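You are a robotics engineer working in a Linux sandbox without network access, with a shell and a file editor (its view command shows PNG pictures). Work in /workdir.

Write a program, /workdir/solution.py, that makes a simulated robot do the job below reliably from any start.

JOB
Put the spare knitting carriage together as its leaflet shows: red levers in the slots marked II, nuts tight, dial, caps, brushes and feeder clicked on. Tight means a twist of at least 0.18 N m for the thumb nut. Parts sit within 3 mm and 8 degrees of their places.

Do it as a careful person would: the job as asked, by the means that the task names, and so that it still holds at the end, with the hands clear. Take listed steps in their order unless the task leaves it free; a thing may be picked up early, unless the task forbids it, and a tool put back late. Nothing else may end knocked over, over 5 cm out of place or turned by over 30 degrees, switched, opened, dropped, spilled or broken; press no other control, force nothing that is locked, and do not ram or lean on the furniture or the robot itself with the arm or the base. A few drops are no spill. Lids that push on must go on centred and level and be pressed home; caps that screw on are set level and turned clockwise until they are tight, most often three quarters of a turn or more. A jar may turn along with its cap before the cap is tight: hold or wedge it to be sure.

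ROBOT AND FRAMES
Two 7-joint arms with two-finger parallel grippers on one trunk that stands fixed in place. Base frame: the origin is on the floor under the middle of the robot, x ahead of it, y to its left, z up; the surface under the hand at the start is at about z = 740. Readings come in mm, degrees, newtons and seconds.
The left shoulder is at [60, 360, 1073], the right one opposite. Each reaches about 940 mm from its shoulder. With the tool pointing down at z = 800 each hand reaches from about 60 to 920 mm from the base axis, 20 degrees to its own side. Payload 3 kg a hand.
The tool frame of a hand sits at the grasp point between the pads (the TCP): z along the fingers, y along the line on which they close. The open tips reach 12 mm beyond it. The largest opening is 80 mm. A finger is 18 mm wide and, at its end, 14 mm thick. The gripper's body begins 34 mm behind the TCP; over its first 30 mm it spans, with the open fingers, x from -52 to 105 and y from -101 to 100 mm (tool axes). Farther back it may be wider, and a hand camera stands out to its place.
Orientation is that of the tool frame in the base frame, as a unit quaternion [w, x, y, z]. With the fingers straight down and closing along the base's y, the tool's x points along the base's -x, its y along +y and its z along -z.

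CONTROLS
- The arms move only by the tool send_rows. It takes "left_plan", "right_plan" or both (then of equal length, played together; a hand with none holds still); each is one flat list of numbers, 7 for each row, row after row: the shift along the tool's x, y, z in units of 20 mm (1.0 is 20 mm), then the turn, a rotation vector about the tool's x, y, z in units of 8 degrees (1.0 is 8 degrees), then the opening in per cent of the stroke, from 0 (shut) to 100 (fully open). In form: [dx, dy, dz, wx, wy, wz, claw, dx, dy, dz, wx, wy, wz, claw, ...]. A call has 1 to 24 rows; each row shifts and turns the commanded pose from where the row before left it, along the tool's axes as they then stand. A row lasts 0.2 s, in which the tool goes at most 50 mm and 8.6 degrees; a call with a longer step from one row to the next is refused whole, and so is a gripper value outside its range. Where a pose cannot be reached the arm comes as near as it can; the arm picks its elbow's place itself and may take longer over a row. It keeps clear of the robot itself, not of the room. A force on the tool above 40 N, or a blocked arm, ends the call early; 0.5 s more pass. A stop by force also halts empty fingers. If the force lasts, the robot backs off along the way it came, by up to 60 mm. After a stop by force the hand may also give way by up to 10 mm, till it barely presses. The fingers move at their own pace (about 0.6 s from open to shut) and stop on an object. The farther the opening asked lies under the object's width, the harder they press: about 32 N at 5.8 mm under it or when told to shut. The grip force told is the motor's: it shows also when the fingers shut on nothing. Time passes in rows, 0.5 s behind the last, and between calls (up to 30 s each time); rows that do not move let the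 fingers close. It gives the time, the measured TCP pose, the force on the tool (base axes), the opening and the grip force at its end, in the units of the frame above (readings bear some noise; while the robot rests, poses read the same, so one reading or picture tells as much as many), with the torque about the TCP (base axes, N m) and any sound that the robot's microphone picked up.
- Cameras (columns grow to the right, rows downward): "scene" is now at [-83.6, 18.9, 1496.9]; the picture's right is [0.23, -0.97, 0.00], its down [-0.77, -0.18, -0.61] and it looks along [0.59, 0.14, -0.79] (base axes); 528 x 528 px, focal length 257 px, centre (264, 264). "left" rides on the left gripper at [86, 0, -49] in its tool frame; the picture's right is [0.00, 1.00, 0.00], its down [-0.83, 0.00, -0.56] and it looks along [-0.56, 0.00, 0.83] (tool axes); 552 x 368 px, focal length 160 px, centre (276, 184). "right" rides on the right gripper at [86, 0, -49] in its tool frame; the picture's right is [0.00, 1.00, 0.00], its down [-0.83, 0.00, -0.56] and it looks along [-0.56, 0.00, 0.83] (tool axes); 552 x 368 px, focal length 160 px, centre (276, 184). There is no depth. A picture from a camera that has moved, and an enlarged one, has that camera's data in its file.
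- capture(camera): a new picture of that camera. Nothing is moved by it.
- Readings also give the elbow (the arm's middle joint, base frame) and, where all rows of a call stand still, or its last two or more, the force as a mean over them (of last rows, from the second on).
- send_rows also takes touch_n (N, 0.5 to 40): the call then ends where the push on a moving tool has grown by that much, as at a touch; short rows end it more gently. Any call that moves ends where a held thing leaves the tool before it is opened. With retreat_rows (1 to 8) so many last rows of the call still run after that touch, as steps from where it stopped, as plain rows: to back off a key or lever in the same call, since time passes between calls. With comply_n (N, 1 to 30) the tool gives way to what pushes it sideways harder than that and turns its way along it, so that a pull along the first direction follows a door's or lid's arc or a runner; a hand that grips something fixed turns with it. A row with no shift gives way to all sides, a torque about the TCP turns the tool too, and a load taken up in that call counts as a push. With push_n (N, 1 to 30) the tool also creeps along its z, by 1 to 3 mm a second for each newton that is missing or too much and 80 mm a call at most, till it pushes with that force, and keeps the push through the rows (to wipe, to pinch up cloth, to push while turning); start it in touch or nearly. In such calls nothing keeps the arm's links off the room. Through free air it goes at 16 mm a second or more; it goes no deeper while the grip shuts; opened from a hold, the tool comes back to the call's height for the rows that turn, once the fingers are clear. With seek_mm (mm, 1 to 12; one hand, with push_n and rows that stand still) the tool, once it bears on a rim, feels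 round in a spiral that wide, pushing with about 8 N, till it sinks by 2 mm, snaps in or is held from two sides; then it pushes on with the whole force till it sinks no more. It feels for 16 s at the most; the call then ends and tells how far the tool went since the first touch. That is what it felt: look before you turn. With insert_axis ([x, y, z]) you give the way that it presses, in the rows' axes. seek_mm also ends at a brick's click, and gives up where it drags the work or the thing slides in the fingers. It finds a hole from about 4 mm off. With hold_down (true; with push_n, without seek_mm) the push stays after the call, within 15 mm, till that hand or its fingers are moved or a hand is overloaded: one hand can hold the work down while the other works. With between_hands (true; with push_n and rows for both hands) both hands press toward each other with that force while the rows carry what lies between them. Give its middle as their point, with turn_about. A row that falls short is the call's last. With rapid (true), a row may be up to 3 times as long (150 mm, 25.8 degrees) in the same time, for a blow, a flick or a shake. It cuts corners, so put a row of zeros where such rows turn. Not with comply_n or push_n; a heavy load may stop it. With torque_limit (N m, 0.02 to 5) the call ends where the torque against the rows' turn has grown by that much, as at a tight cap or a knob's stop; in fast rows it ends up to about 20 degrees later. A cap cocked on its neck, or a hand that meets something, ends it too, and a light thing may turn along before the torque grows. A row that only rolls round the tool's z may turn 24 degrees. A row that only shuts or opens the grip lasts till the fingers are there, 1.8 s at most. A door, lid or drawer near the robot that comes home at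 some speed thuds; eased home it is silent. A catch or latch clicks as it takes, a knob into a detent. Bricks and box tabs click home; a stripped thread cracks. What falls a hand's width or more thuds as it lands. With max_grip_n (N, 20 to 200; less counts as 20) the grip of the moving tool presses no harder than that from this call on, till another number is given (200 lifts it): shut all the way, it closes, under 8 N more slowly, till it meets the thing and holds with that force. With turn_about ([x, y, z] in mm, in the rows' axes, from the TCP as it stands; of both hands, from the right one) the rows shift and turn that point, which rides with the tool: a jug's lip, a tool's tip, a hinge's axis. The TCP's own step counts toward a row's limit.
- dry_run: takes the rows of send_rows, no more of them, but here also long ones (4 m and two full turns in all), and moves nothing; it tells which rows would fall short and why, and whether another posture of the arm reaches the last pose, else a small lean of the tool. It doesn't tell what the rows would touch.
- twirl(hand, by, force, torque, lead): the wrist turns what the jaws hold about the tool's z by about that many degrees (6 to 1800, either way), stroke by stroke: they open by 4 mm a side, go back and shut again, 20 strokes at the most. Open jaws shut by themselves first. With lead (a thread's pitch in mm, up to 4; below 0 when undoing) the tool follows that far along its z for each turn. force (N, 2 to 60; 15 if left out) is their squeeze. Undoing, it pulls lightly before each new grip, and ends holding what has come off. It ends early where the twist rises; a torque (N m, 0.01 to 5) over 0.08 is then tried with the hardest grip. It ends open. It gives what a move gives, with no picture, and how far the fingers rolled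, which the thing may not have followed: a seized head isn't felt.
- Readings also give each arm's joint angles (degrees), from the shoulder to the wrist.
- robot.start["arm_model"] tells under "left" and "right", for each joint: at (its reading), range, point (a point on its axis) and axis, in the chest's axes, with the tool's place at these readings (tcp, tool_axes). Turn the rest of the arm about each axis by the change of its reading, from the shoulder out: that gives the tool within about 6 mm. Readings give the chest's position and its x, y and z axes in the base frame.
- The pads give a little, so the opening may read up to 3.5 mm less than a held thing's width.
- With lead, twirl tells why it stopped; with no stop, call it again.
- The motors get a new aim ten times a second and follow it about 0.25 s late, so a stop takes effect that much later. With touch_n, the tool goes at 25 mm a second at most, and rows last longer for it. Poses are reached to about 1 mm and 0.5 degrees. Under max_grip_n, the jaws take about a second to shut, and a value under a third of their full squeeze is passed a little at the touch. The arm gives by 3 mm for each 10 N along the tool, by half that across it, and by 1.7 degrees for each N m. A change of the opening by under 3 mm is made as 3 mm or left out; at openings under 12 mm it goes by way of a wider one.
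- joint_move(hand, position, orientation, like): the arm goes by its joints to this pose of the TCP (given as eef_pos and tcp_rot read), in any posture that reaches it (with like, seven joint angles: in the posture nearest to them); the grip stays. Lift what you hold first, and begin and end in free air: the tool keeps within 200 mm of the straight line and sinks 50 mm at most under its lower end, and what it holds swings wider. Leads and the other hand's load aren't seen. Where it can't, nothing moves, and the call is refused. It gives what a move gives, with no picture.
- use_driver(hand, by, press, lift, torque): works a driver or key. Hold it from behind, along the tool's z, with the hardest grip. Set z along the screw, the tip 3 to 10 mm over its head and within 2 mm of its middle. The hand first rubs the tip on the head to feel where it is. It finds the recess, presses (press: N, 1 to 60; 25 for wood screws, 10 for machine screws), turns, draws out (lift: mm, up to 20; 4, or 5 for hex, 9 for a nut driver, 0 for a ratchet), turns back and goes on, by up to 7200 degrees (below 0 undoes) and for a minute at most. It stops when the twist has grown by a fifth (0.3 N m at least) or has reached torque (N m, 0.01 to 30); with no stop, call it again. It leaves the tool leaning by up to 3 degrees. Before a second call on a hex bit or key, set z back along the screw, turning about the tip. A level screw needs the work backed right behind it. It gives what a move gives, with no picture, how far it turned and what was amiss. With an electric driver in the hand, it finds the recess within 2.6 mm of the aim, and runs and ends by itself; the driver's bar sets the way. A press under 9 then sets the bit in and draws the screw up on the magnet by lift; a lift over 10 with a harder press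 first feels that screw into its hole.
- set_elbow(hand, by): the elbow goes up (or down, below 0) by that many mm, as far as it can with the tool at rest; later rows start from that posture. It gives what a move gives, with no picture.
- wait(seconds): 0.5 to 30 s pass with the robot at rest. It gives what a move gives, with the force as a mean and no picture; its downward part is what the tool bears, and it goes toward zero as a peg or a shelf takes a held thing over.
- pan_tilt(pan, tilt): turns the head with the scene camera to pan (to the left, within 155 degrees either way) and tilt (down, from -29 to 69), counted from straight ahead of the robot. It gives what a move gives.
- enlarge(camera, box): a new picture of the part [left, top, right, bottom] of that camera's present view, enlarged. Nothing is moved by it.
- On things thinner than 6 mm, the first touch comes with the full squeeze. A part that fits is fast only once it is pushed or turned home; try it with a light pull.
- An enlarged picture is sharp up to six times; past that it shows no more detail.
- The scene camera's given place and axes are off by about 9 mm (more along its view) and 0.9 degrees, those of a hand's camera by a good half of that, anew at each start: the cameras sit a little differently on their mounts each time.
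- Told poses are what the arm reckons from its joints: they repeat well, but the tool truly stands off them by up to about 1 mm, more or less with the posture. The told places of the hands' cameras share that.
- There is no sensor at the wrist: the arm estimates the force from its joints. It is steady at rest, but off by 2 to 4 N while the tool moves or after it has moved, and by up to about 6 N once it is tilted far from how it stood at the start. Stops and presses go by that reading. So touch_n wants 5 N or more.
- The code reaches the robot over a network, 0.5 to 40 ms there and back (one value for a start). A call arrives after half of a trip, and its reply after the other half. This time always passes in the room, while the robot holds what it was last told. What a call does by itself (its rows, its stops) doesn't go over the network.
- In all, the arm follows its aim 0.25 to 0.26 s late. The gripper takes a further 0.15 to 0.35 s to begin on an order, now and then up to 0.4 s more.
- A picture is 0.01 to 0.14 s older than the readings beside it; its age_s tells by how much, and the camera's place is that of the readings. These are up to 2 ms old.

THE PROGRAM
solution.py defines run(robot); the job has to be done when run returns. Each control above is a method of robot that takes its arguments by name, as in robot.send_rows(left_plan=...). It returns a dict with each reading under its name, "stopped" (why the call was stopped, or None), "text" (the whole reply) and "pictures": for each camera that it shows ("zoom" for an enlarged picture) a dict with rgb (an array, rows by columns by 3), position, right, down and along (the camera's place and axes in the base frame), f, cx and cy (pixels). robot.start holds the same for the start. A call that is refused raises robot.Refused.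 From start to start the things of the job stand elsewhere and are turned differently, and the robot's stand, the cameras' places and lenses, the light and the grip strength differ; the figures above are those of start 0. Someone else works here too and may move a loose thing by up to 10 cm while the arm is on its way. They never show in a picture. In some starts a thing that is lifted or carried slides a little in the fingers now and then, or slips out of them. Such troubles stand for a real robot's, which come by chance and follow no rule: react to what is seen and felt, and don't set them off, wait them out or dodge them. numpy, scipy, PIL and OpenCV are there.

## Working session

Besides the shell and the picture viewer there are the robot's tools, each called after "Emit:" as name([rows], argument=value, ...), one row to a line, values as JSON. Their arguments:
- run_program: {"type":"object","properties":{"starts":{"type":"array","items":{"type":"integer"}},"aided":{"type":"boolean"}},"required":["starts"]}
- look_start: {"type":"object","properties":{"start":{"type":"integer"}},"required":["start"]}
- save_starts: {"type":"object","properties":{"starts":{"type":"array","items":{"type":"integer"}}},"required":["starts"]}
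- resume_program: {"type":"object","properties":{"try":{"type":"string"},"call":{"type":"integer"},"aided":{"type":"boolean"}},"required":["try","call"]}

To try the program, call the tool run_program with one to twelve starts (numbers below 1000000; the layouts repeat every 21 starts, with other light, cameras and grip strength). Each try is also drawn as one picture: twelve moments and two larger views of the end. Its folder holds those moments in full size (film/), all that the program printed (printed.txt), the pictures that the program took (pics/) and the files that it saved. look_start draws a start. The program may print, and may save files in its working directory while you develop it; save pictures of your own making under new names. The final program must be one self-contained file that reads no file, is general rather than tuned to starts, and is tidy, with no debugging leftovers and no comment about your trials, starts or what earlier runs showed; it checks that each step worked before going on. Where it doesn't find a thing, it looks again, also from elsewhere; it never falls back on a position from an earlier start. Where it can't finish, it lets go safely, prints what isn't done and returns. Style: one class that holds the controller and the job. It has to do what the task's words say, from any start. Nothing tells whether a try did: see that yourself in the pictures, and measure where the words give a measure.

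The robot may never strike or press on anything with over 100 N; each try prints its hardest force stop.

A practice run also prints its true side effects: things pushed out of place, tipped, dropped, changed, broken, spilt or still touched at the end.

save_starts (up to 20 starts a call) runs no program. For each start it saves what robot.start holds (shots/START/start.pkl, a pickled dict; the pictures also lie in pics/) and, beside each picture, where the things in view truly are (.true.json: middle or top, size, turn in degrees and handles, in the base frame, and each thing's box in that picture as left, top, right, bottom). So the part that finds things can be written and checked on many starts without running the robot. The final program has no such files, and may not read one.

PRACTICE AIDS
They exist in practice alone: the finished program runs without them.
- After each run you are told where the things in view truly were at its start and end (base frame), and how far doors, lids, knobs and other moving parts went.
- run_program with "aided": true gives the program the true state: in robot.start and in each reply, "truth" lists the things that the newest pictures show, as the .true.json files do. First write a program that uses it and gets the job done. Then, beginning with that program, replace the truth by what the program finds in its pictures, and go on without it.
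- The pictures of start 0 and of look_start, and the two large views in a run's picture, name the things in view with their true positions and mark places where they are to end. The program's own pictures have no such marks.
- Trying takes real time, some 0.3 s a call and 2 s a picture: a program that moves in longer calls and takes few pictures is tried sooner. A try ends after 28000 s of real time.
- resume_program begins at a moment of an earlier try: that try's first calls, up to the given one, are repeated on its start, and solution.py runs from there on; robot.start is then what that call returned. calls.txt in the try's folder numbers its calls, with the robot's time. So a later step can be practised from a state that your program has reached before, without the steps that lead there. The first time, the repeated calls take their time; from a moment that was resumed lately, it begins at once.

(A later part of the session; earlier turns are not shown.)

View /workdir/runs/034_start74/film.png

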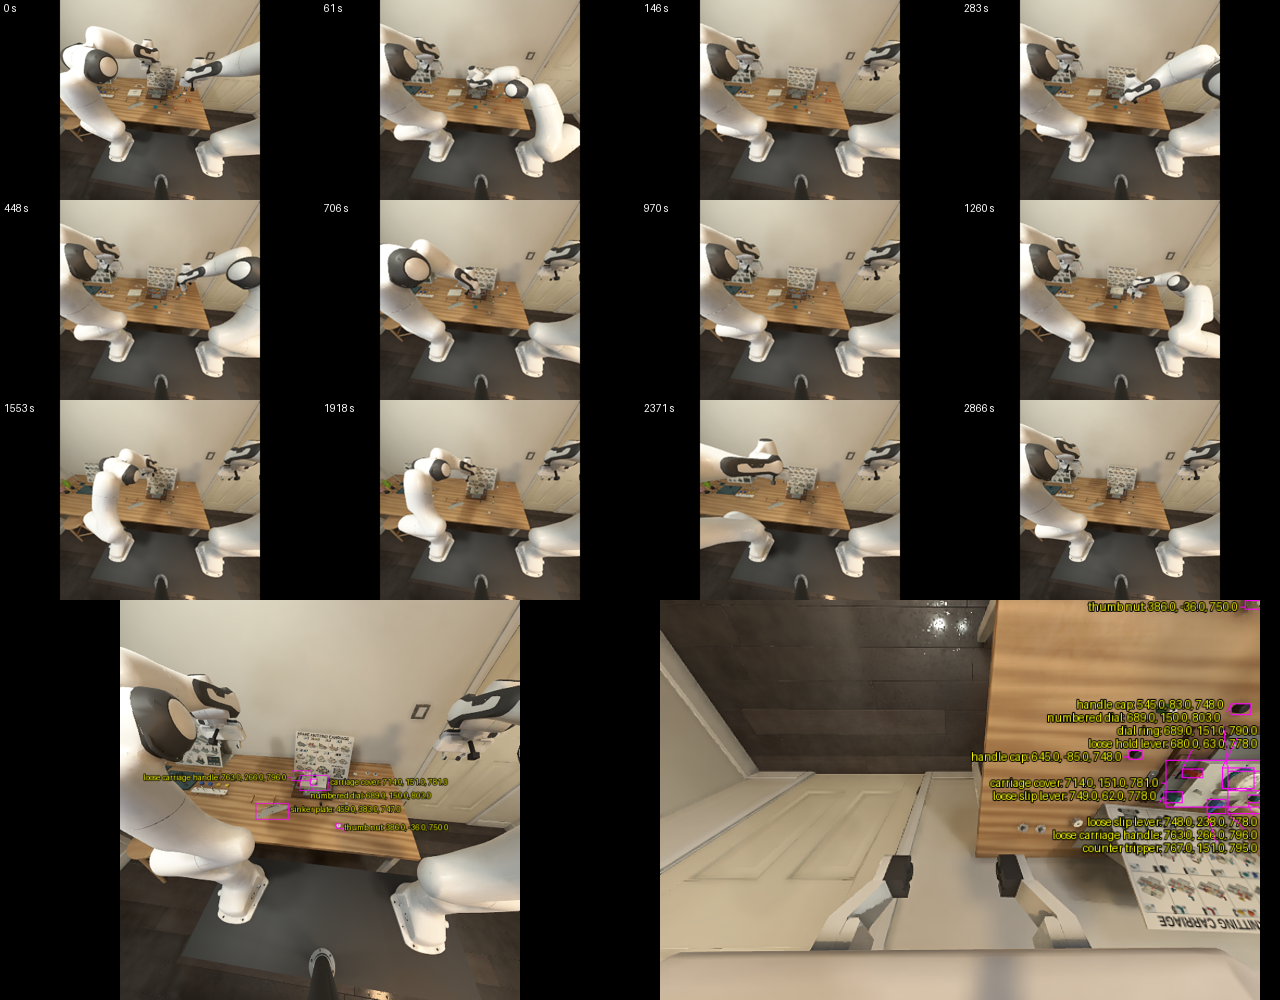

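```bash
cd /workdir && ls && wc -l src/*
```

```text
dev
pics
runs
shots
solution.py
src
start0
sv
   218 src/a_geom.py
   238 src/b_vision.py
   505 src/c_things.py
   579 src/d_job.py
   672 src/e_job.py
   115 src/z_dev.py
  2327 total
```

```bash
cd /workdir && cat src/c_things.py
```

```text
# ---------------------------------------------------------------- the kit (each part: origin on its underside)

def trapezoid(x0, half0, x1, half1, y=0.0):
    return np.array([[x0, y - half0], [x1, y - half1], [x1, y + half1], [x0, y + half0]], float)


def turned_part(radius, z0, z1, chamfer, x=0.0, y=0.0, **style):
    return lathe([(radius, z0), (radius, z1 - chamfer), (radius - chamfer, z1)], x, y, creases=False, **style)


def base_shape():
    """The carriage's base plate: origin at the foot of the centre post, x to the rear, y to the left."""
    def pocket(inner, wall):
        return rim(inner, wall, 0, 3.9, 1.1, 1.3, creases=False, polarity=1)

    shapes = [mark(rect(-36, 84, -125.7, 125.7), 0), mark(rect(-94, -36, -60, 60), -1), turned_part(4, 0, 41, 1),
              pocket(trapezoid(40.4, 10.3, 67.7, 29.2), 2.95)]
    for side in (1, -1):
        ends = sorted((65.4 * side, 110.6 * side))
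        shapes += [pocket(trapezoid(-20.55, 19.9, 8.65, 9.45, 36 * side), 2.95), pocket(rect(-15.1, -2.9, *ends), 2),
                   pocket(rect(-0.1, 12.1, *ends), 2), pocket(rect(52.4, 67.6, *ends), 2.9),
                   turned_part(4, 0, 41, 1, 36, 68 * side), turned_part(3, 0, 14.5, 1, -71, 43 * side)]
    return join(*shapes)


def lever_shape(width):
    half = width / 2
    return join(block(rect(-half, half, -22, 22), 0, 5.6, 0.6), block(rect(-half, half, 9, 21), 5.6, 32, 1.2))


def cover_shape():
    return join(prism(rect(-36, 84, -90, 90), 20.5, 23.3), prism(rect(-36, -33, -90, 90), 0, 20.5),
                prism(rect(81, 84, -90, 90), 0, 20.5), block(rect(30, 44, -24, 24), 23.3, 38, 2),
                rim(rect(59.4, 78.6, -9.6, 9.6), 2.5, 23.3, 27), mark(trapezoid(-34, 3.9, -27.3, 0.1), 23.3),
                *[mark(circle(4.7, x, y), 23.3) for x, y in ((0, 0), (36, 68), (36, -68))])


def handle_shape():
    shapes = [moved(lathe([(8.8, -31), (8.8, 31)], sides=24, creases=False), pose((0, 0, 43.6), (-90, 0, 0)))]
    for side in (1, -1):
        shapes += [prism(rect(-12, 12, *sorted((34 * side, 80 * side))), 0, 7.3), mark(circle(4.8, 0, 68 * side), 7.3),
                   lathe([(5.2, 7.3), (5.2, 32)], 0, 42 * side, creases=False)]
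    return join(*shapes)


def sinker_shape():
    half = np.array([[6, 60], [-15.3, 101.2], [-32, 98.8], [-40.8, 88]])
    plain = dict(creases=False)
    plate = join(prism(np.concatenate([half, half[::-1] * [1, -1]]), 0, 2, **plain),
                 prism(rect(6, 15, -60, 60), 0, 2, **plain))
    return join(without_edges(plate, lambda a, b: (a[0] == 6) & (b[0] == 6)),
                prism(rect(13, 15, -60, 60), 2, 14, **plain), *[mark(circle(3.7, 0, y), 2) for y in (43, -43)],
                turned_part(4, 2, 11, 1.2, -26, 0), *[turned_part(3, 2, 11, 1.2, -24, y) for y in (81, -81)])


def grip(x, y, yaw, width, face, tips=None, skew=0):
    """A way to hold a part: where, the hand's yaw, the width between the pads and the heights that they may touch.

    Tips is the fingertips' height for fitting the part; without it the grip only serves for fetching, for which
    the hand may also be askew by so many degrees. Without either, it only serves for a part that has fallen over.
    """
    return [dict(at=(x, y), yaw=yaw + turn, width=width, face=face, tips=tips, skew=skew, stand=np.eye(4))
            for turn in (0, 180)]


def fallen_grip(y, z, roll, width, face):
    """A grip for a part that has fallen over, given in a frame that is shifted and rolled against the part's."""
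    return [dict(way, stand=pose((0, y, z), (roll, 0, 0))) for way in grip(0, 0, 0, width, face, None, None)]


def round_grip(width, face, tips):
    return grip(0, 0, 0, width, face, tips)[:1] + grip(0, 0, ROUND / 2, width, face)[:1]


def points_on(shape, gap=5.0):
    """Points along all of a shape's edges."""
    points = np.concatenate([np.linspace(a, b, int(np.linalg.norm(b - a) / gap) + 2)
                             for a, b in zip(shape['a'], shape['b'])])
    return points[np.unique(np.round(points / 2), axis=0, return_index=True)[1]]


def kind(shape, colour, grips, spin=360, ends='unlike'):
    """A kind of part, which looks the same when turned by spin degrees.

    Its upper and lower ends are 'unlike', 'alike', or alike but that the lower one is 'bored'. Centre is its centre
    of mass, and sag is how far it may sink in the fingers.
    """
    size, hulls = np.ptp(shape['a'], axis=0).max(), [ConvexHull(solid['corners']) for solid in shape['solids']]
    return dict(shape=shape, colour=colour, grips=grips, spin=spin, ends=ends, size=size, sag=12 + size / 15,
                middle=(shape['a'].min(0) + shape['a'].max(0)) / 2, cloud=points_on(shape),
                centre=np.average([hull.points.mean(0) for hull in hulls], 0, [hull.volume for hull in hulls]))


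ROUND = 15
KINDS = {
    'stitch cam': kind(block(trapezoid(-14, 19, 14, 9), 0, 15, 0.65), 'orange',
                       grip(0, 0, 90, 28, (2, 15), 6, 24) + grip(-11, 0, 0, 37.5, (2, 15), None, 8)
                       + fallen_grip(0, 7.5, 90, 15, (-7, 7)), ends='alike'),
    'raising cam': kind(block(trapezoid(-13, 28, 13, 10), 0, 15, 0.5), 'yellow',
                        grip(0, 0, 90, 26, (2, 15), 6, 24) + grip(-11, 0, 0, 55, (2, 15), None, 8)
                        + fallen_grip(0, 7.5, 90, 15, (-7, 7)), ends='alike'),
    'hold lever': kind(lever_shape(11), 'red',
                       grip(0, 15, 0, 12, (12, 31), 17, 40) + grip(0, 15, 90, 11, (12, 31), 17, 40)
                       + fallen_grip(-15, 2.8, 90, 5.6, (-7, 7))),
    'slip lever': kind(lever_shape(14), 'teal',
                       grip(0, 15, 0, 12, (12, 31), 17, 40) + grip(0, 15, 90, 14, (12, 31), 17, 40)
                       + fallen_grip(-15, 2.8, 90, 5.6, (-7, 7))),
    'cover': kind(cover_shape(), 'pale', grip(37, 0, 0, 48, (25.5, 38), 25.5) + grip(37, 0, 90, 14, (28.5, 38), 28.5)),
    'tripper': kind(join(block(rect(-9, 9, -9, 9), 0, 18, 0.6),
                         prism(trapezoid(9, 4.8, 25, 1.5), 9.1, 14.9, creases=False)), 'blue',
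                    grip(0, 0, 0, 18, (2, 18), 6, 32) + grip(8, 0, 90, 34, (3, 13), None, 8)),
    'ring': kind(join(turned_part(26, 0, 8, 0.9), mark(circle(4.5), 8)), 'teal', round_grip(52, (1.5, 8), 2.2), ROUND,
                 'alike'),
    'dial': kind(turned_part(22, 0, 17, 1.3), 'pale', round_grip(44, (2, 17), 5), ROUND, 'bored'),
    'handle': kind(handle_shape(), 'pale', grip(0, 0, 90, 17.6, (31, 52), 34.6, 24)[:1]
                   + grip(0, 21, 90, 17.6, (31, 52), None, 24) + grip(0, 66, 90, 24, (1.5, 7), None, 16)
                   + grip(0, 42, 0, 10.4, (10, 30), None, None) + grip(0, 57, 0, 46, (0.5, 7), None, None), 180),
    'cap': kind(turned_part(9, 0, 16, 1.35, polarity=1), 'black', round_grip(18, (2, 16), 4), ROUND, 'bored'),
    'sinker plate': kind(sinker_shape(), 'pale', grip(-26, 0, 0, 8, (3.2, 11), 3.2) + grip(-26, 0, 45, 8, (3.2, 11))
                         + grip(-26, 0, -45, 8, (3.2, 11))),
    'nut': kind(join(lathe([(8.05, 0), (8.05, 6.85)], creases=False), turned_part(13, 6.85, 20, 1),
                     mark(circle(3.3), 20), mark(circle(3.3), 0, -1), mark(circle(8), 0, -1)), 'pale',
                round_grip(26, (4, 20), 11) + fallen_grip(0, 20, 180, 16, (16, 21)), ROUND),
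    'feeder': kind(join(turned_part(10, 0, 18, 1.15), lathe([(4.46, 18), (8.1, 27)]), mark(circle(2.8), 27)),
                   'green', round_grip(20, (2, 18), 5), ROUND),
    'brush': kind(join(lathe([(16.75, 0.6), (16.75, 3.7)], creases=False), turned_part(8, 3.7, 18.7, 1.5)), 'pale',
                  round_grip(16, (6, 18), 6) + fallen_grip(0, 0, 0, 33.5, (0.2, 4)), ROUND),
}
BASE = base_shape()
BASE_HEIGHT = 22.0
LEAFLET = moved(prism(rect(0, 296, -214, 214), -1, 0, creases=False), pose(turn=(0, -62, 0)))
LEAFLET_FOOT = without_edges(moved(prism(rect(0, 140, -214, 214), -1, 0, creases=False), pose(turn=(0, -62, 0))),
                             lambda a, b: (a[2] > 50) & (b[2] > 50))
# What the hands keep clear of: the base on its board, the wall behind it, and the leaflet with its box.
BOARD = join(*[prism(rect(*sides), -BASE_HEIGHT, top) for *sides, top in (
    (-108, 98, -140, 140, -9), (-37, 97, -139, 139, 0), (-95, -37, -61, 61, -0.5), (-48, -37, 86, 139, 0),
    (-48, -37, -139, -86, 0), (0, 28, -168, 168, -12))])
BOARD_AND_WALL = join(BOARD, prism(rect(353, 600, -1100, 1100), 0, 900))
BASE_BULK = join(BASE, BOARD_AND_WALL, prism(rect(-22, 70, -114, 114), 0, 4))
LEAFLET_BULK = join(*[prism(rect(x, 230, -216, 216), 0, (x + 3) * np.tan(np.radians(62))) for x in range(-2, 140, 3)])
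# Left of the base stand the sinker plate's wooden rest and, beyond this many mm, another kit.
REST_ZONE, REST_HEIGHT = ring(rect(-240, -90, 70, 420), 0), 12
OTHER_KIT = 520


def grounded(name, T):
    """A part's pose, shifted so that it stands on the ground with its middle over the origin."""
    lowest = min(apply(T, KINDS[name]['shape']['a'])[:, 2].min(), T[2, 3])
    return pose(-np.append(apply(T, KINDS[name]['middle'])[:2], lowest)) @ T


def lying(name, up):
    """The pose of a part on the ground with this direction of its own pointing up."""
    axis = unit(np.cross(up, (0, 0, 1)) + (1e-6, 0, 0))
    return grounded(name, pose(turn=axis * np.degrees(np.arccos(np.clip(unit(up)[2], -1, 1)))))


def settled(name, T):
    """Where a part that is let go at T comes to rest, if it only tips about the y axis."""
    x, _, z = T[:3, :3] @ (KINDS[name]['shape']['a'] - KINDS[name]['centre']).T

    def height(angle):
        return (x * np.sin(np.radians(angle)) - z * np.cos(np.radians(angle))).max()

    angle, step = 0, min((1, -1), key=height)
    while height(angle + step) < height(angle):
        angle += step
    return grounded(name, pose(turn=(0, angle, 0)) @ T)


def pushed(name, T, height):
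    """How a part at T lies after a push along x at this height over the ground: it slides or else tips over."""
    T = grounded(name, T)
    points, (x, _, z) = apply(T, KINDS[name]['cloud']), apply(T, KINDS[name]['centre'])
    stance = points[points[:, 2] < 2, 0].max() - x
    return T if stance > 0.45 * height else settled(name, pose(turn=(0, np.degrees(np.arctan2(stance, z)) + 8, 0)) @ T)


def turnings_due(name, T):
    """About how often a part at T has to be turned before it is upright."""
    tilt = min(tilt_of(T), 180 - tilt_of(T)) if KINDS[name]['ends'] == 'alike' else tilt_of(T)
    return int(tilt > 25) + int(tilt > 130)


@functools.cache
def resting(name):
    """The poses in which a part can lie on the ground, upright first."""
    part = KINDS[name]
    faces = ConvexHull(part['shape']['a'] - part['centre']).equations
    feet = -faces[:, 3:] * faces[:, :3]
    stable = faces[((feet @ faces[:, :3].T + faces[:, 3]).max(1) < 0.03) & (-faces[:, 3] < 2.8 * part['middle'][2])]
    ups, poses = [], []
    for up in [(0, 0, 1), *-stable[np.argsort(-stable[:, 3]), :3]]:
        if all(np.dot(up, other) < 0.9 for other in ups):
            ups += [apply(flat(0, 0, 0, yaw), up) for yaw in range(0, 360, part['spin'])]
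            poses.append(lying(name, up))
    return poses


@functools.cache
def attitudes(name, fallen=False, leaning=False):
    """Poses to try for a part over the origin: upright at any yaw, also fallen over, also leaning on something."""
    part, poses = KINDS[name], []
    gap, lean = (15, 28) if part['size'] < 100 else (6, 12)
    leans = [(0, 0)] + list(circle(lean, sides=6)) * leaning
    for T, (x, y) in itertools.product(resting(name)[:None if fallen else 1], leans):
        T = turned_about(apply(T, part['middle']), (x, y, 0)) @ T
        span = part['spin'] if abs(T[2, 2]) > 0.999 else 360
        if part['spin'] != ROUND or all(abs(tilt_of(T) - tilt_of(other)) > 10 for other in poses):
            poses += [flat(0, 0, 0, yaw) @ T for yaw in range(0, span, gap)]
    return poses


def middle_of(thing):
    return apply(thing['pose'], KINDS[thing['kind']]['middle'])


def cloud_of(thing):
    return apply(thing['pose'], KINDS[thing['kind']]['cloud'])


def solids_of(things):
    return [solid for thing in things for solid in moved(KINDS[thing['kind']]['shape'], thing['pose'])['solids']]


def footprint(thing):
    return cv2.convexHull(cloud_of(thing)[:, :2].astype(np.float32))


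def misplacement(name, T, goal):
    """How far a part at T is from its goal, as a share of the 3 mm and 8 degrees that are allowed."""
    spin = KINDS[name]['spin']
    turn = min(angle_between(T @ flat(0, 0, 0, yaw), goal) for yaw in range(0, 360, 2 if spin == ROUND else spin))
    return max(distance(T, goal) / 3, turn / 8)


def overlap(one, other):
    """Whether two things, as they were seen, would take up the same place."""
    return cv2.intersectConvexConvex(footprint(one), footprint(other))[0] > 60


def leaflet_steps(slot):
    """The leaflet's steps, given the x of the slots marked II.

    Each has a part and its place on the base or on an earlier part, the height above that place at which the part
    first meets its guides, and the pin that it goes over, if one shows. A nut's place is the top of its thread.
    """
    def step(name, on, x, y, z, yaw, entry, how='lay', pin=None):
        return dict(kind=name, on=on, place=flat(x, y, z, yaw), entry=entry, how=how, pin=pin)

    def pin_top(radius, top, chamfer):
        return without_edges(turned_part(radius, top - 8, top, chamfer), lambda a, b: a[2] + b[2] < 2 * top - 15)

    post, stud = pin_top(4, 9, 1), pin_top(3, 6.5, 1)
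    return [step('stitch cam', 'base', -6, 36, 0, 0, 4), step('stitch cam', 'base', -6, -36, 0, 0, 4),
            step('raising cam', 'base', 54, 0, 0, 180, 4),
            step('hold lever', 'base', slot, 88, 0, 0, 4), step('hold lever', 'base', slot, -88, 0, 180, 4),
            step('slip lever', 'base', 60, 88, 0, 0, 4), step('slip lever', 'base', 60, -88, 0, 180, 4),
            step('cover', 'base', 0, 0, 0, 0, 21),
            step('tripper', 'cover', 69, 0, 24, 0, 4), step('ring', 'base', 0, 0, 24, 0, 18),
            step('dial', 'base', 0, 0, 32, 0, 10, 'click'),
            step('handle', 'base', 36, 0, 24, 0, 18),
            *[step('cap', 'base', 36, y, 32, 0, 10, 'click', post) for y in (68, -68)],
            step('sinker plate', 'base', -71, 0, 0, 0, 15),
            *[step('nut', 'base', -71, y, 8, 0, 7, 'screw', stud) for y in (-43, 43)],
            step('feeder', 'sinker plate', -26, 0, 2, 0, 10, 'click', turned_part(4, 0, 9, 1.2)),
            *[step('brush', 'sinker plate', -24, y, 2, 0, 10, 'click', turned_part(3, 0, 9, 1.2)) for y in (81, -81)]]


SLOTS = (-9, 6)     # x of the two slots for a hold lever
THREAD = 6.0        # how far a nut runs down its stud, a mm to the turn
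NUT_TIPS = 15.5     # how high over the base the fingertips stay on a nut, to clear the sinker plate's flange
NUT_CLEAR, NUT_LIGHT = 33.0, 21.0       # openings at which the fingers pass round a nut, and hold it lightly
TIGHT = 0.22        # N m; 0.18 are asked for, and the reading is noisy


# ---------------------------------------------------------------- the robot's hands

HANDS = ('left', 'right')
DOWN = np.diag([-1.0, 1.0, -1.0, 1.0])
WRIST_MIDDLE = {'left': -45, 'right': 45}
WRIST = np.array([(x, y, z) for x, z in circle(56, -88, -207, 12) for y in range(-100, 101, 20)])


def hand_pose(position, yaw, pitch=0.0):
    """Fingers down; at yaw 0 they close along y and the camera is on the near side. Pitch raises the camera."""
    return pose(position, (0, 0, yaw)) @ pose(turn=(0, pitch, 0)) @ DOWN


def hand_pieces(opening):
    """The gripper in its tool frame, as stacks of (outline, z); the camera's own housing comes last."""
    pieces = []
    for side in (1, -1):
        def section(half_x, inner, outer, z):
            return rect(-half_x, half_x, *sorted((side * (opening / 2 + inner), side * (opening / 2 + outer)))), z
        pieces += [[section(9, 0, 15, -6.5), section(9, 0, 15, 12)],
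                   [section(10.5, 7, 26, -22), section(9, 9, 16, -6.5)],
                   [section(11, 7, 26, -35), section(10.5, 7, 26, -22)]]
    return pieces + [[(rect(-24, 24, -101, 101), -55), (rect(-15, 15, -101, 101), -34.5)],
                     [(rect(-31, 31, -101, 101), -115), (rect(-24, 24, -101, 101), -55)],
                     [(rect(-54, -24, -17, 17), -88), (rect(-54, -24, -17, 17), -48)],
                     [(rect(-36, 36, -101, 101), -158), (rect(-33, 33, -101, 101), -115)],
                     [(circle(56, sides=12), -280), (circle(54, sides=12), -102)],
                     [(rect(24, 112, -17, 17), -115), (rect(72, 112, -17, 17), -48)]]


@functools.cache
def hand_shape(opening):
    """What of the gripper can hide things from its camera."""
    return join(*[loft([ring(*level) for level in piece]) for piece in hand_pieces(opening)[:7]])


@functools.cache
def hand_cloud(opening):
    """Points all over the gripper, closest on the fingers."""
    points = []
    for (top, z0), (bottom, z1) in hand_pieces(opening):
        gap = 3.0 if z1 > -30 else 7.0 if z1 > -100 else 20.0
        low = ring(bottom, z1)
        outlines = [ring(top, z0) * t + low * (1 - t) for t in np.linspace(0, 1, int((z1 - z0) / gap) + 2)]
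        outlines += [low.mean(0) * t + low * (1 - t) for t in np.linspace(0, 1, int(np.ptp(bottom, 0).min() / gap) + 2)]
        for outline in outlines:
            for a, b in zip(outline, np.roll(outline, -1, 0)):
                points.append(np.linspace(a, b, int(np.linalg.norm(b - a) / gap) + 1, endpoint=False))
    return np.concatenate(points)


def shoulder(hand):
    return np.array([60.0, 360.0 if hand == 'left' else -360.0, 1073.0])


def nearer_hand(point):
    return min(HANDS, key=lambda hand: np.linalg.norm(point - shoulder(hand)))


def bearing(hand, point):
    """The direction from a hand's shoulder to a point, as a yaw."""
    x, y, _ = point - shoulder(hand)
    return np.degrees(np.arctan2(y, x))


def arm_posture(hand, T):
    """With the arm in one plane and its tool at T: the mm it could still stretch, and its wrist's bend and roll."""
    x, y, z = T[:3, :3].T @ (T[:3, 3] - shoulder(hand))
    out, down = np.hypot(x, y) - 88, z - 207
    span = np.hypot(out, down)
    forearm = np.arctan2(down, out) + np.arccos(min((span ** 2 + 392.8 ** 2 - 326.6 ** 2) / (2 * 392.8 * span), 1))
    return 719.4 - span, 77.9 - np.degrees(forearm), wrap(np.degrees(np.arctan2(-y, -x)) - WRIST_MIDDLE[hand])


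def spare_reach(hand, T):
    return arm_posture(hand, T)[0]


def wrist_cloud(hand, T):
    """Points (tool frame) on the arm's wrist, which stands off the tool's axis toward the shoulder."""
    x, y = unit((T[:3, :3].T @ (T[:3, 3] - shoulder(hand)))[:2])
    return WRIST @ np.array([[x, y, 0], [-y, x, 0], [0, 0, 1]])


def wrist_roll(hand, T):
    """The hand's roll, counted from the middle of the wrist's range, and its lean as a level rotation vector."""
    x, y, z, w = Rotation.from_matrix((T @ DOWN)[:3, :3]).as_quat()
    yaw = np.degrees(2 * np.arctan2(z, w))
    roll = arm_posture(hand, T)[2]
    return roll + wrap(yaw - middle_yaw(hand, T[:3, 3]) - roll), turn_of(T @ DOWN @ flat(0, 0, 0, -yaw))


def middle_yaw(hand, position):
    return bearing(hand, position) + WRIST_MIDDLE[hand]


def rolls(angle, opening):
    """Rows that bring the fingers to an opening and then roll the tool by an angle."""
    count, rest = int(np.ceil(abs(angle) / 23.5)), [[0, 0, 0, 0, 0, 0, opening / 0.8]]
    return rest + [[0, 0, 0, 0, 0, angle / count / 8, opening / 0.8] for _ in range(count)] + rest


def slid(held, change):
    """A held part's pose in the tool's frame, shifted and turned about the middle of the pads."""
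    return pose(change[:3]) @ turned_about((0, 0, 5), change[3:]) @ held


RELEASE = 8.0       # by how much the fingers open to let a fitted part go
# The hand's pitch as it takes a fallen part and as it sets it down.
TURNINGS = ([pair[::order] for pair in ((-28, 48), (-22, 44), (-12, 48), (-28, 30)) for order in (1, -1)]
            + [(-28, 56), (0, 48), (15, -28), (0, -28)] + [(pitch, pitch) for pitch in (0, 15, -15, 28, -28, 44)])
PUSH, DRAW = 22.0, 55.0     # how far the fingertips push a part that they cannot take, or draw one from afar


def hold_at(name, way, pitch, roll, skew, fetching):
    """A grip with the hand at these angles, or None if the pads would miss the part.

    Hold is the tool's pose in the part's frame, and drift is how the closing fingers move the part.
    """
    T = flat(0, 0, 0, way['yaw'] + skew) @ pose(turn=(roll, 0, 0)) @ hand_pose((0, 0, 0), 0, pitch)
    opening = way['width'] + 14 + 0.25 * abs(skew) + 0.4 * abs(roll)
    tips = apply(T, ring(rect(-9, 9, -way['width'] / 2, way['width'] / 2), 12))[:, 2]
    outer = apply(T, ring(rect(-9, 9, -opening / 2 - 15, opening / 2 + 15), 12))[:, 2]
    z = max((way['face'][0] if fetching else way['tips']) - tips.min(), 1.5 - outer.min())
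    if opening > 80 or roll and z + max(tips[:2].min(), tips[2:].min()) > way['face'][1] - 6:
        return None
    pad, spin = apply(T, (0, 0, 3 if abs(pitch) < 20 else 6)), KINDS[name]['spin']
    cost = ((0.3 if fetching else 0.9) * abs(pitch) + (0.4 if name == 'handle' else 1.2) * abs(roll) + 0.4 * abs(skew)
            + (6 + 0.2 * way['at'][1]) * (way['tips'] is None and spin != ROUND))
    return dict(hold=pose((*(way['at'] - pad[:2]), z)) @ T, drift=turned_about((*way['at'], 0), (0, 0, skew)),
                angles=(pitch, roll, skew),  #DEV
                width=way['width'], opening=opening, cost=cost, spin=spin, release=np.eye(4), rest=np.eye(4))


def tight_holds(plain, high):
    """Variants of a hold for tight places: narrow, higher up, or beside the part so that a finger draws it in."""
    hold, opening, cost = plain['hold'], plain['opening'], plain['cost']
    for up in (0, high):
        for ahead in (0, 5, -5) if tilt_of(hold @ DOWN) < 20 else (0,):
            yield dict(plain, hold=lifted(hold, up) @ pose((ahead, 0, 0)), opening=opening - 7,
                       angles=plain['angles'] + (up, ahead),  #DEV
                       cost=cost + 10 + abs(ahead))
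    for aside, up in itertools.product((12, -12, 24, -24), (0, high / 2)):
        if opening + 2 * abs(aside) - 4 <= 80:
            yield dict(plain, hold=lifted(hold, up) @ pose((0, aside, 0)), opening=opening + 2 * abs(aside) - 4,
                       angles=plain['angles'] + (up, 0, aside),  #DEV
                       drift=pose(aside * hold[:3, 1]) @ plain['drift'], cost=cost + 10 + 0.6 * abs(aside) + up)


@functools.cache
def holds(name, fetching):
    """The ways to have the hand on an upright part, cheapest first.

    A part that is only fetched may be held low, with the hand leaning far and not square to its faces.
    """
    out, most_roll = [], 35 if name == 'handle' else 21
    for way in KINDS[name]['grips']:
        angles = []
        if fetching and way['skew'] is not None:
            angles = itertools.product((0, 15, -15, 28, -28, 37, 44, 50), range(-most_roll, most_roll + 1, 7),
                                       range(-way['skew'], way['skew'] + 1, 8))
        elif way['tips'] is not None:
            angles = [(pitch, 0, 0) for pitch in ((0,) if name == 'nut' else (0, 8, -8, 16, -16))]
        for pitch, roll, skew in angles:
            plain = hold_at(name, way, pitch, roll, skew, fetching)
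            if plain:
                out.append(plain)
                if fetching and not roll and KINDS[name]['size'] < 100:
                    out += tight_holds(plain, max(0, way['face'][1] - way['face'][0] - 5 - abs(pitch) / 10))
    return sorted(out, key=lambda way: way['cost'])


def passes(name, T, way):
    """Whether the open hand can come down into this hold on a part at T without meeting the part itself."""
    cloud = apply(way['hold'], hand_cloud(round(way['opening'])))
    return not hidden(cloud, 1e4 * T[2, :3], KINDS[name]['shape']['solids'], 0).any()


def deepest_bites(way, hand, taken, released, opening):
    """Yields where (grip's frame) a hand that is turned so has most of the part between its pads, and how much that is.

    The hand has to clear the ground with the grip's frame at both poses; for the later answers, by more and more.
    """
    low, high = way['face']
    places = lattice(np.arange(-15, 15.1), [0], np.arange(low - 10, high + 15))
    cloud = apply(hand, hand_cloud(round(opening)))
    first, last = (apply(T, places)[:, 2] + (cloud @ T[2, :3]).min() for T in (taken, released))
    clear = np.minimum(first, last) > 1.3
    if low > 5:     # the part may be wider below the face
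        clear &= places[:, 2] + apply(hand, lattice([-9, 9], [0], [-6.5, 12]))[:, 2].min() > low - 2
    x, _, z = np.moveaxis((lattice([0], [0], np.arange(low, high)) - places[:, None]) @ hand[:3, :3], -1, 0)
    bite = np.clip(np.minimum(9 - abs(x), 9 - abs(z - 3)), 0, 4).sum(1) * clear
    while bite.max() > 8:
        yield places[bite.argmax()], bite.max()
        bite = bite * (first > first[bite.argmax()] + 4)


@functools.cache
def turning_holds(name, up):
    """Ways to hold a part that has fallen over, and to set it down nearer upright or else just as it lies.

    Up is the direction of its own that points up. Release is its pose as it is let go, and rest what it falls to.
    """
    part, T, out = KINDS[name], lying(name, up), []
    grips, most_roll, spins, free_spin = part['grips'], 0.42, range(0, 360, part['spin']), 360
    if part['spin'] == ROUND:
        grips = [way for way in grips if way['yaw'] == 0]
        most_roll, spins = 0.1, np.degrees(np.arctan2(up[1], up[0])) + np.array([0, 180])
        free_spin = ROUND if up[2] < -0.98 else 360
    for way, spin, (take, put) in itertools.product(grips, spins, TURNINGS):
        frame = flat(0, 0, 0, spin) @ way['stand'] @ flat(*way['at'], 0, way['yaw'])
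        x, roll, z = (T @ frame)[2, :3]
        lean = np.degrees(np.arctan2(-x, z))
        left = 0 if 0 <= lean / (take - put or 1e-9) <= 1 else wrap(lean + put - take)
        release = grounded(name, pose(turn=(0, left, 0)) @ inv(frame))
        rest = settled(name, pose(turn=(0, 3.5 * np.sign(take - put), 0)) @ release)
        if abs(roll) > most_roll or take != put and turnings_due(name, rest) >= turnings_due(name, T):
            continue
        hand = hand_pose((0, 0, 0), 0, take - lean)
        bites = deepest_bites(way, hand, T @ frame, release @ frame, way['width'] + 14)
        for (rank, (place, bite)), gap in itertools.product(zip(range(3), bites), (14, 8, 26)):
            cost = (18 + 30 * turnings_due(name, rest) + 0.4 * angle_between(release, rest) + 30 * abs(roll)
                    + 0.05 * abs(take) + 8 * (put > 50) + 60 / bite + 50 / way['width'] + abs(gap - 14) / 2 + 5 * rank)
            out.append(dict(hold=frame @ pose(place) @ hand, drift=np.eye(4), width=way['width'], cost=cost,
                            angles=(take, put, left, tilt_of(rest), bite, gap),  #DEV
                            opening=min(way['width'] + gap, 80), spin=free_spin, release=release, rest=rest))
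    return out
```

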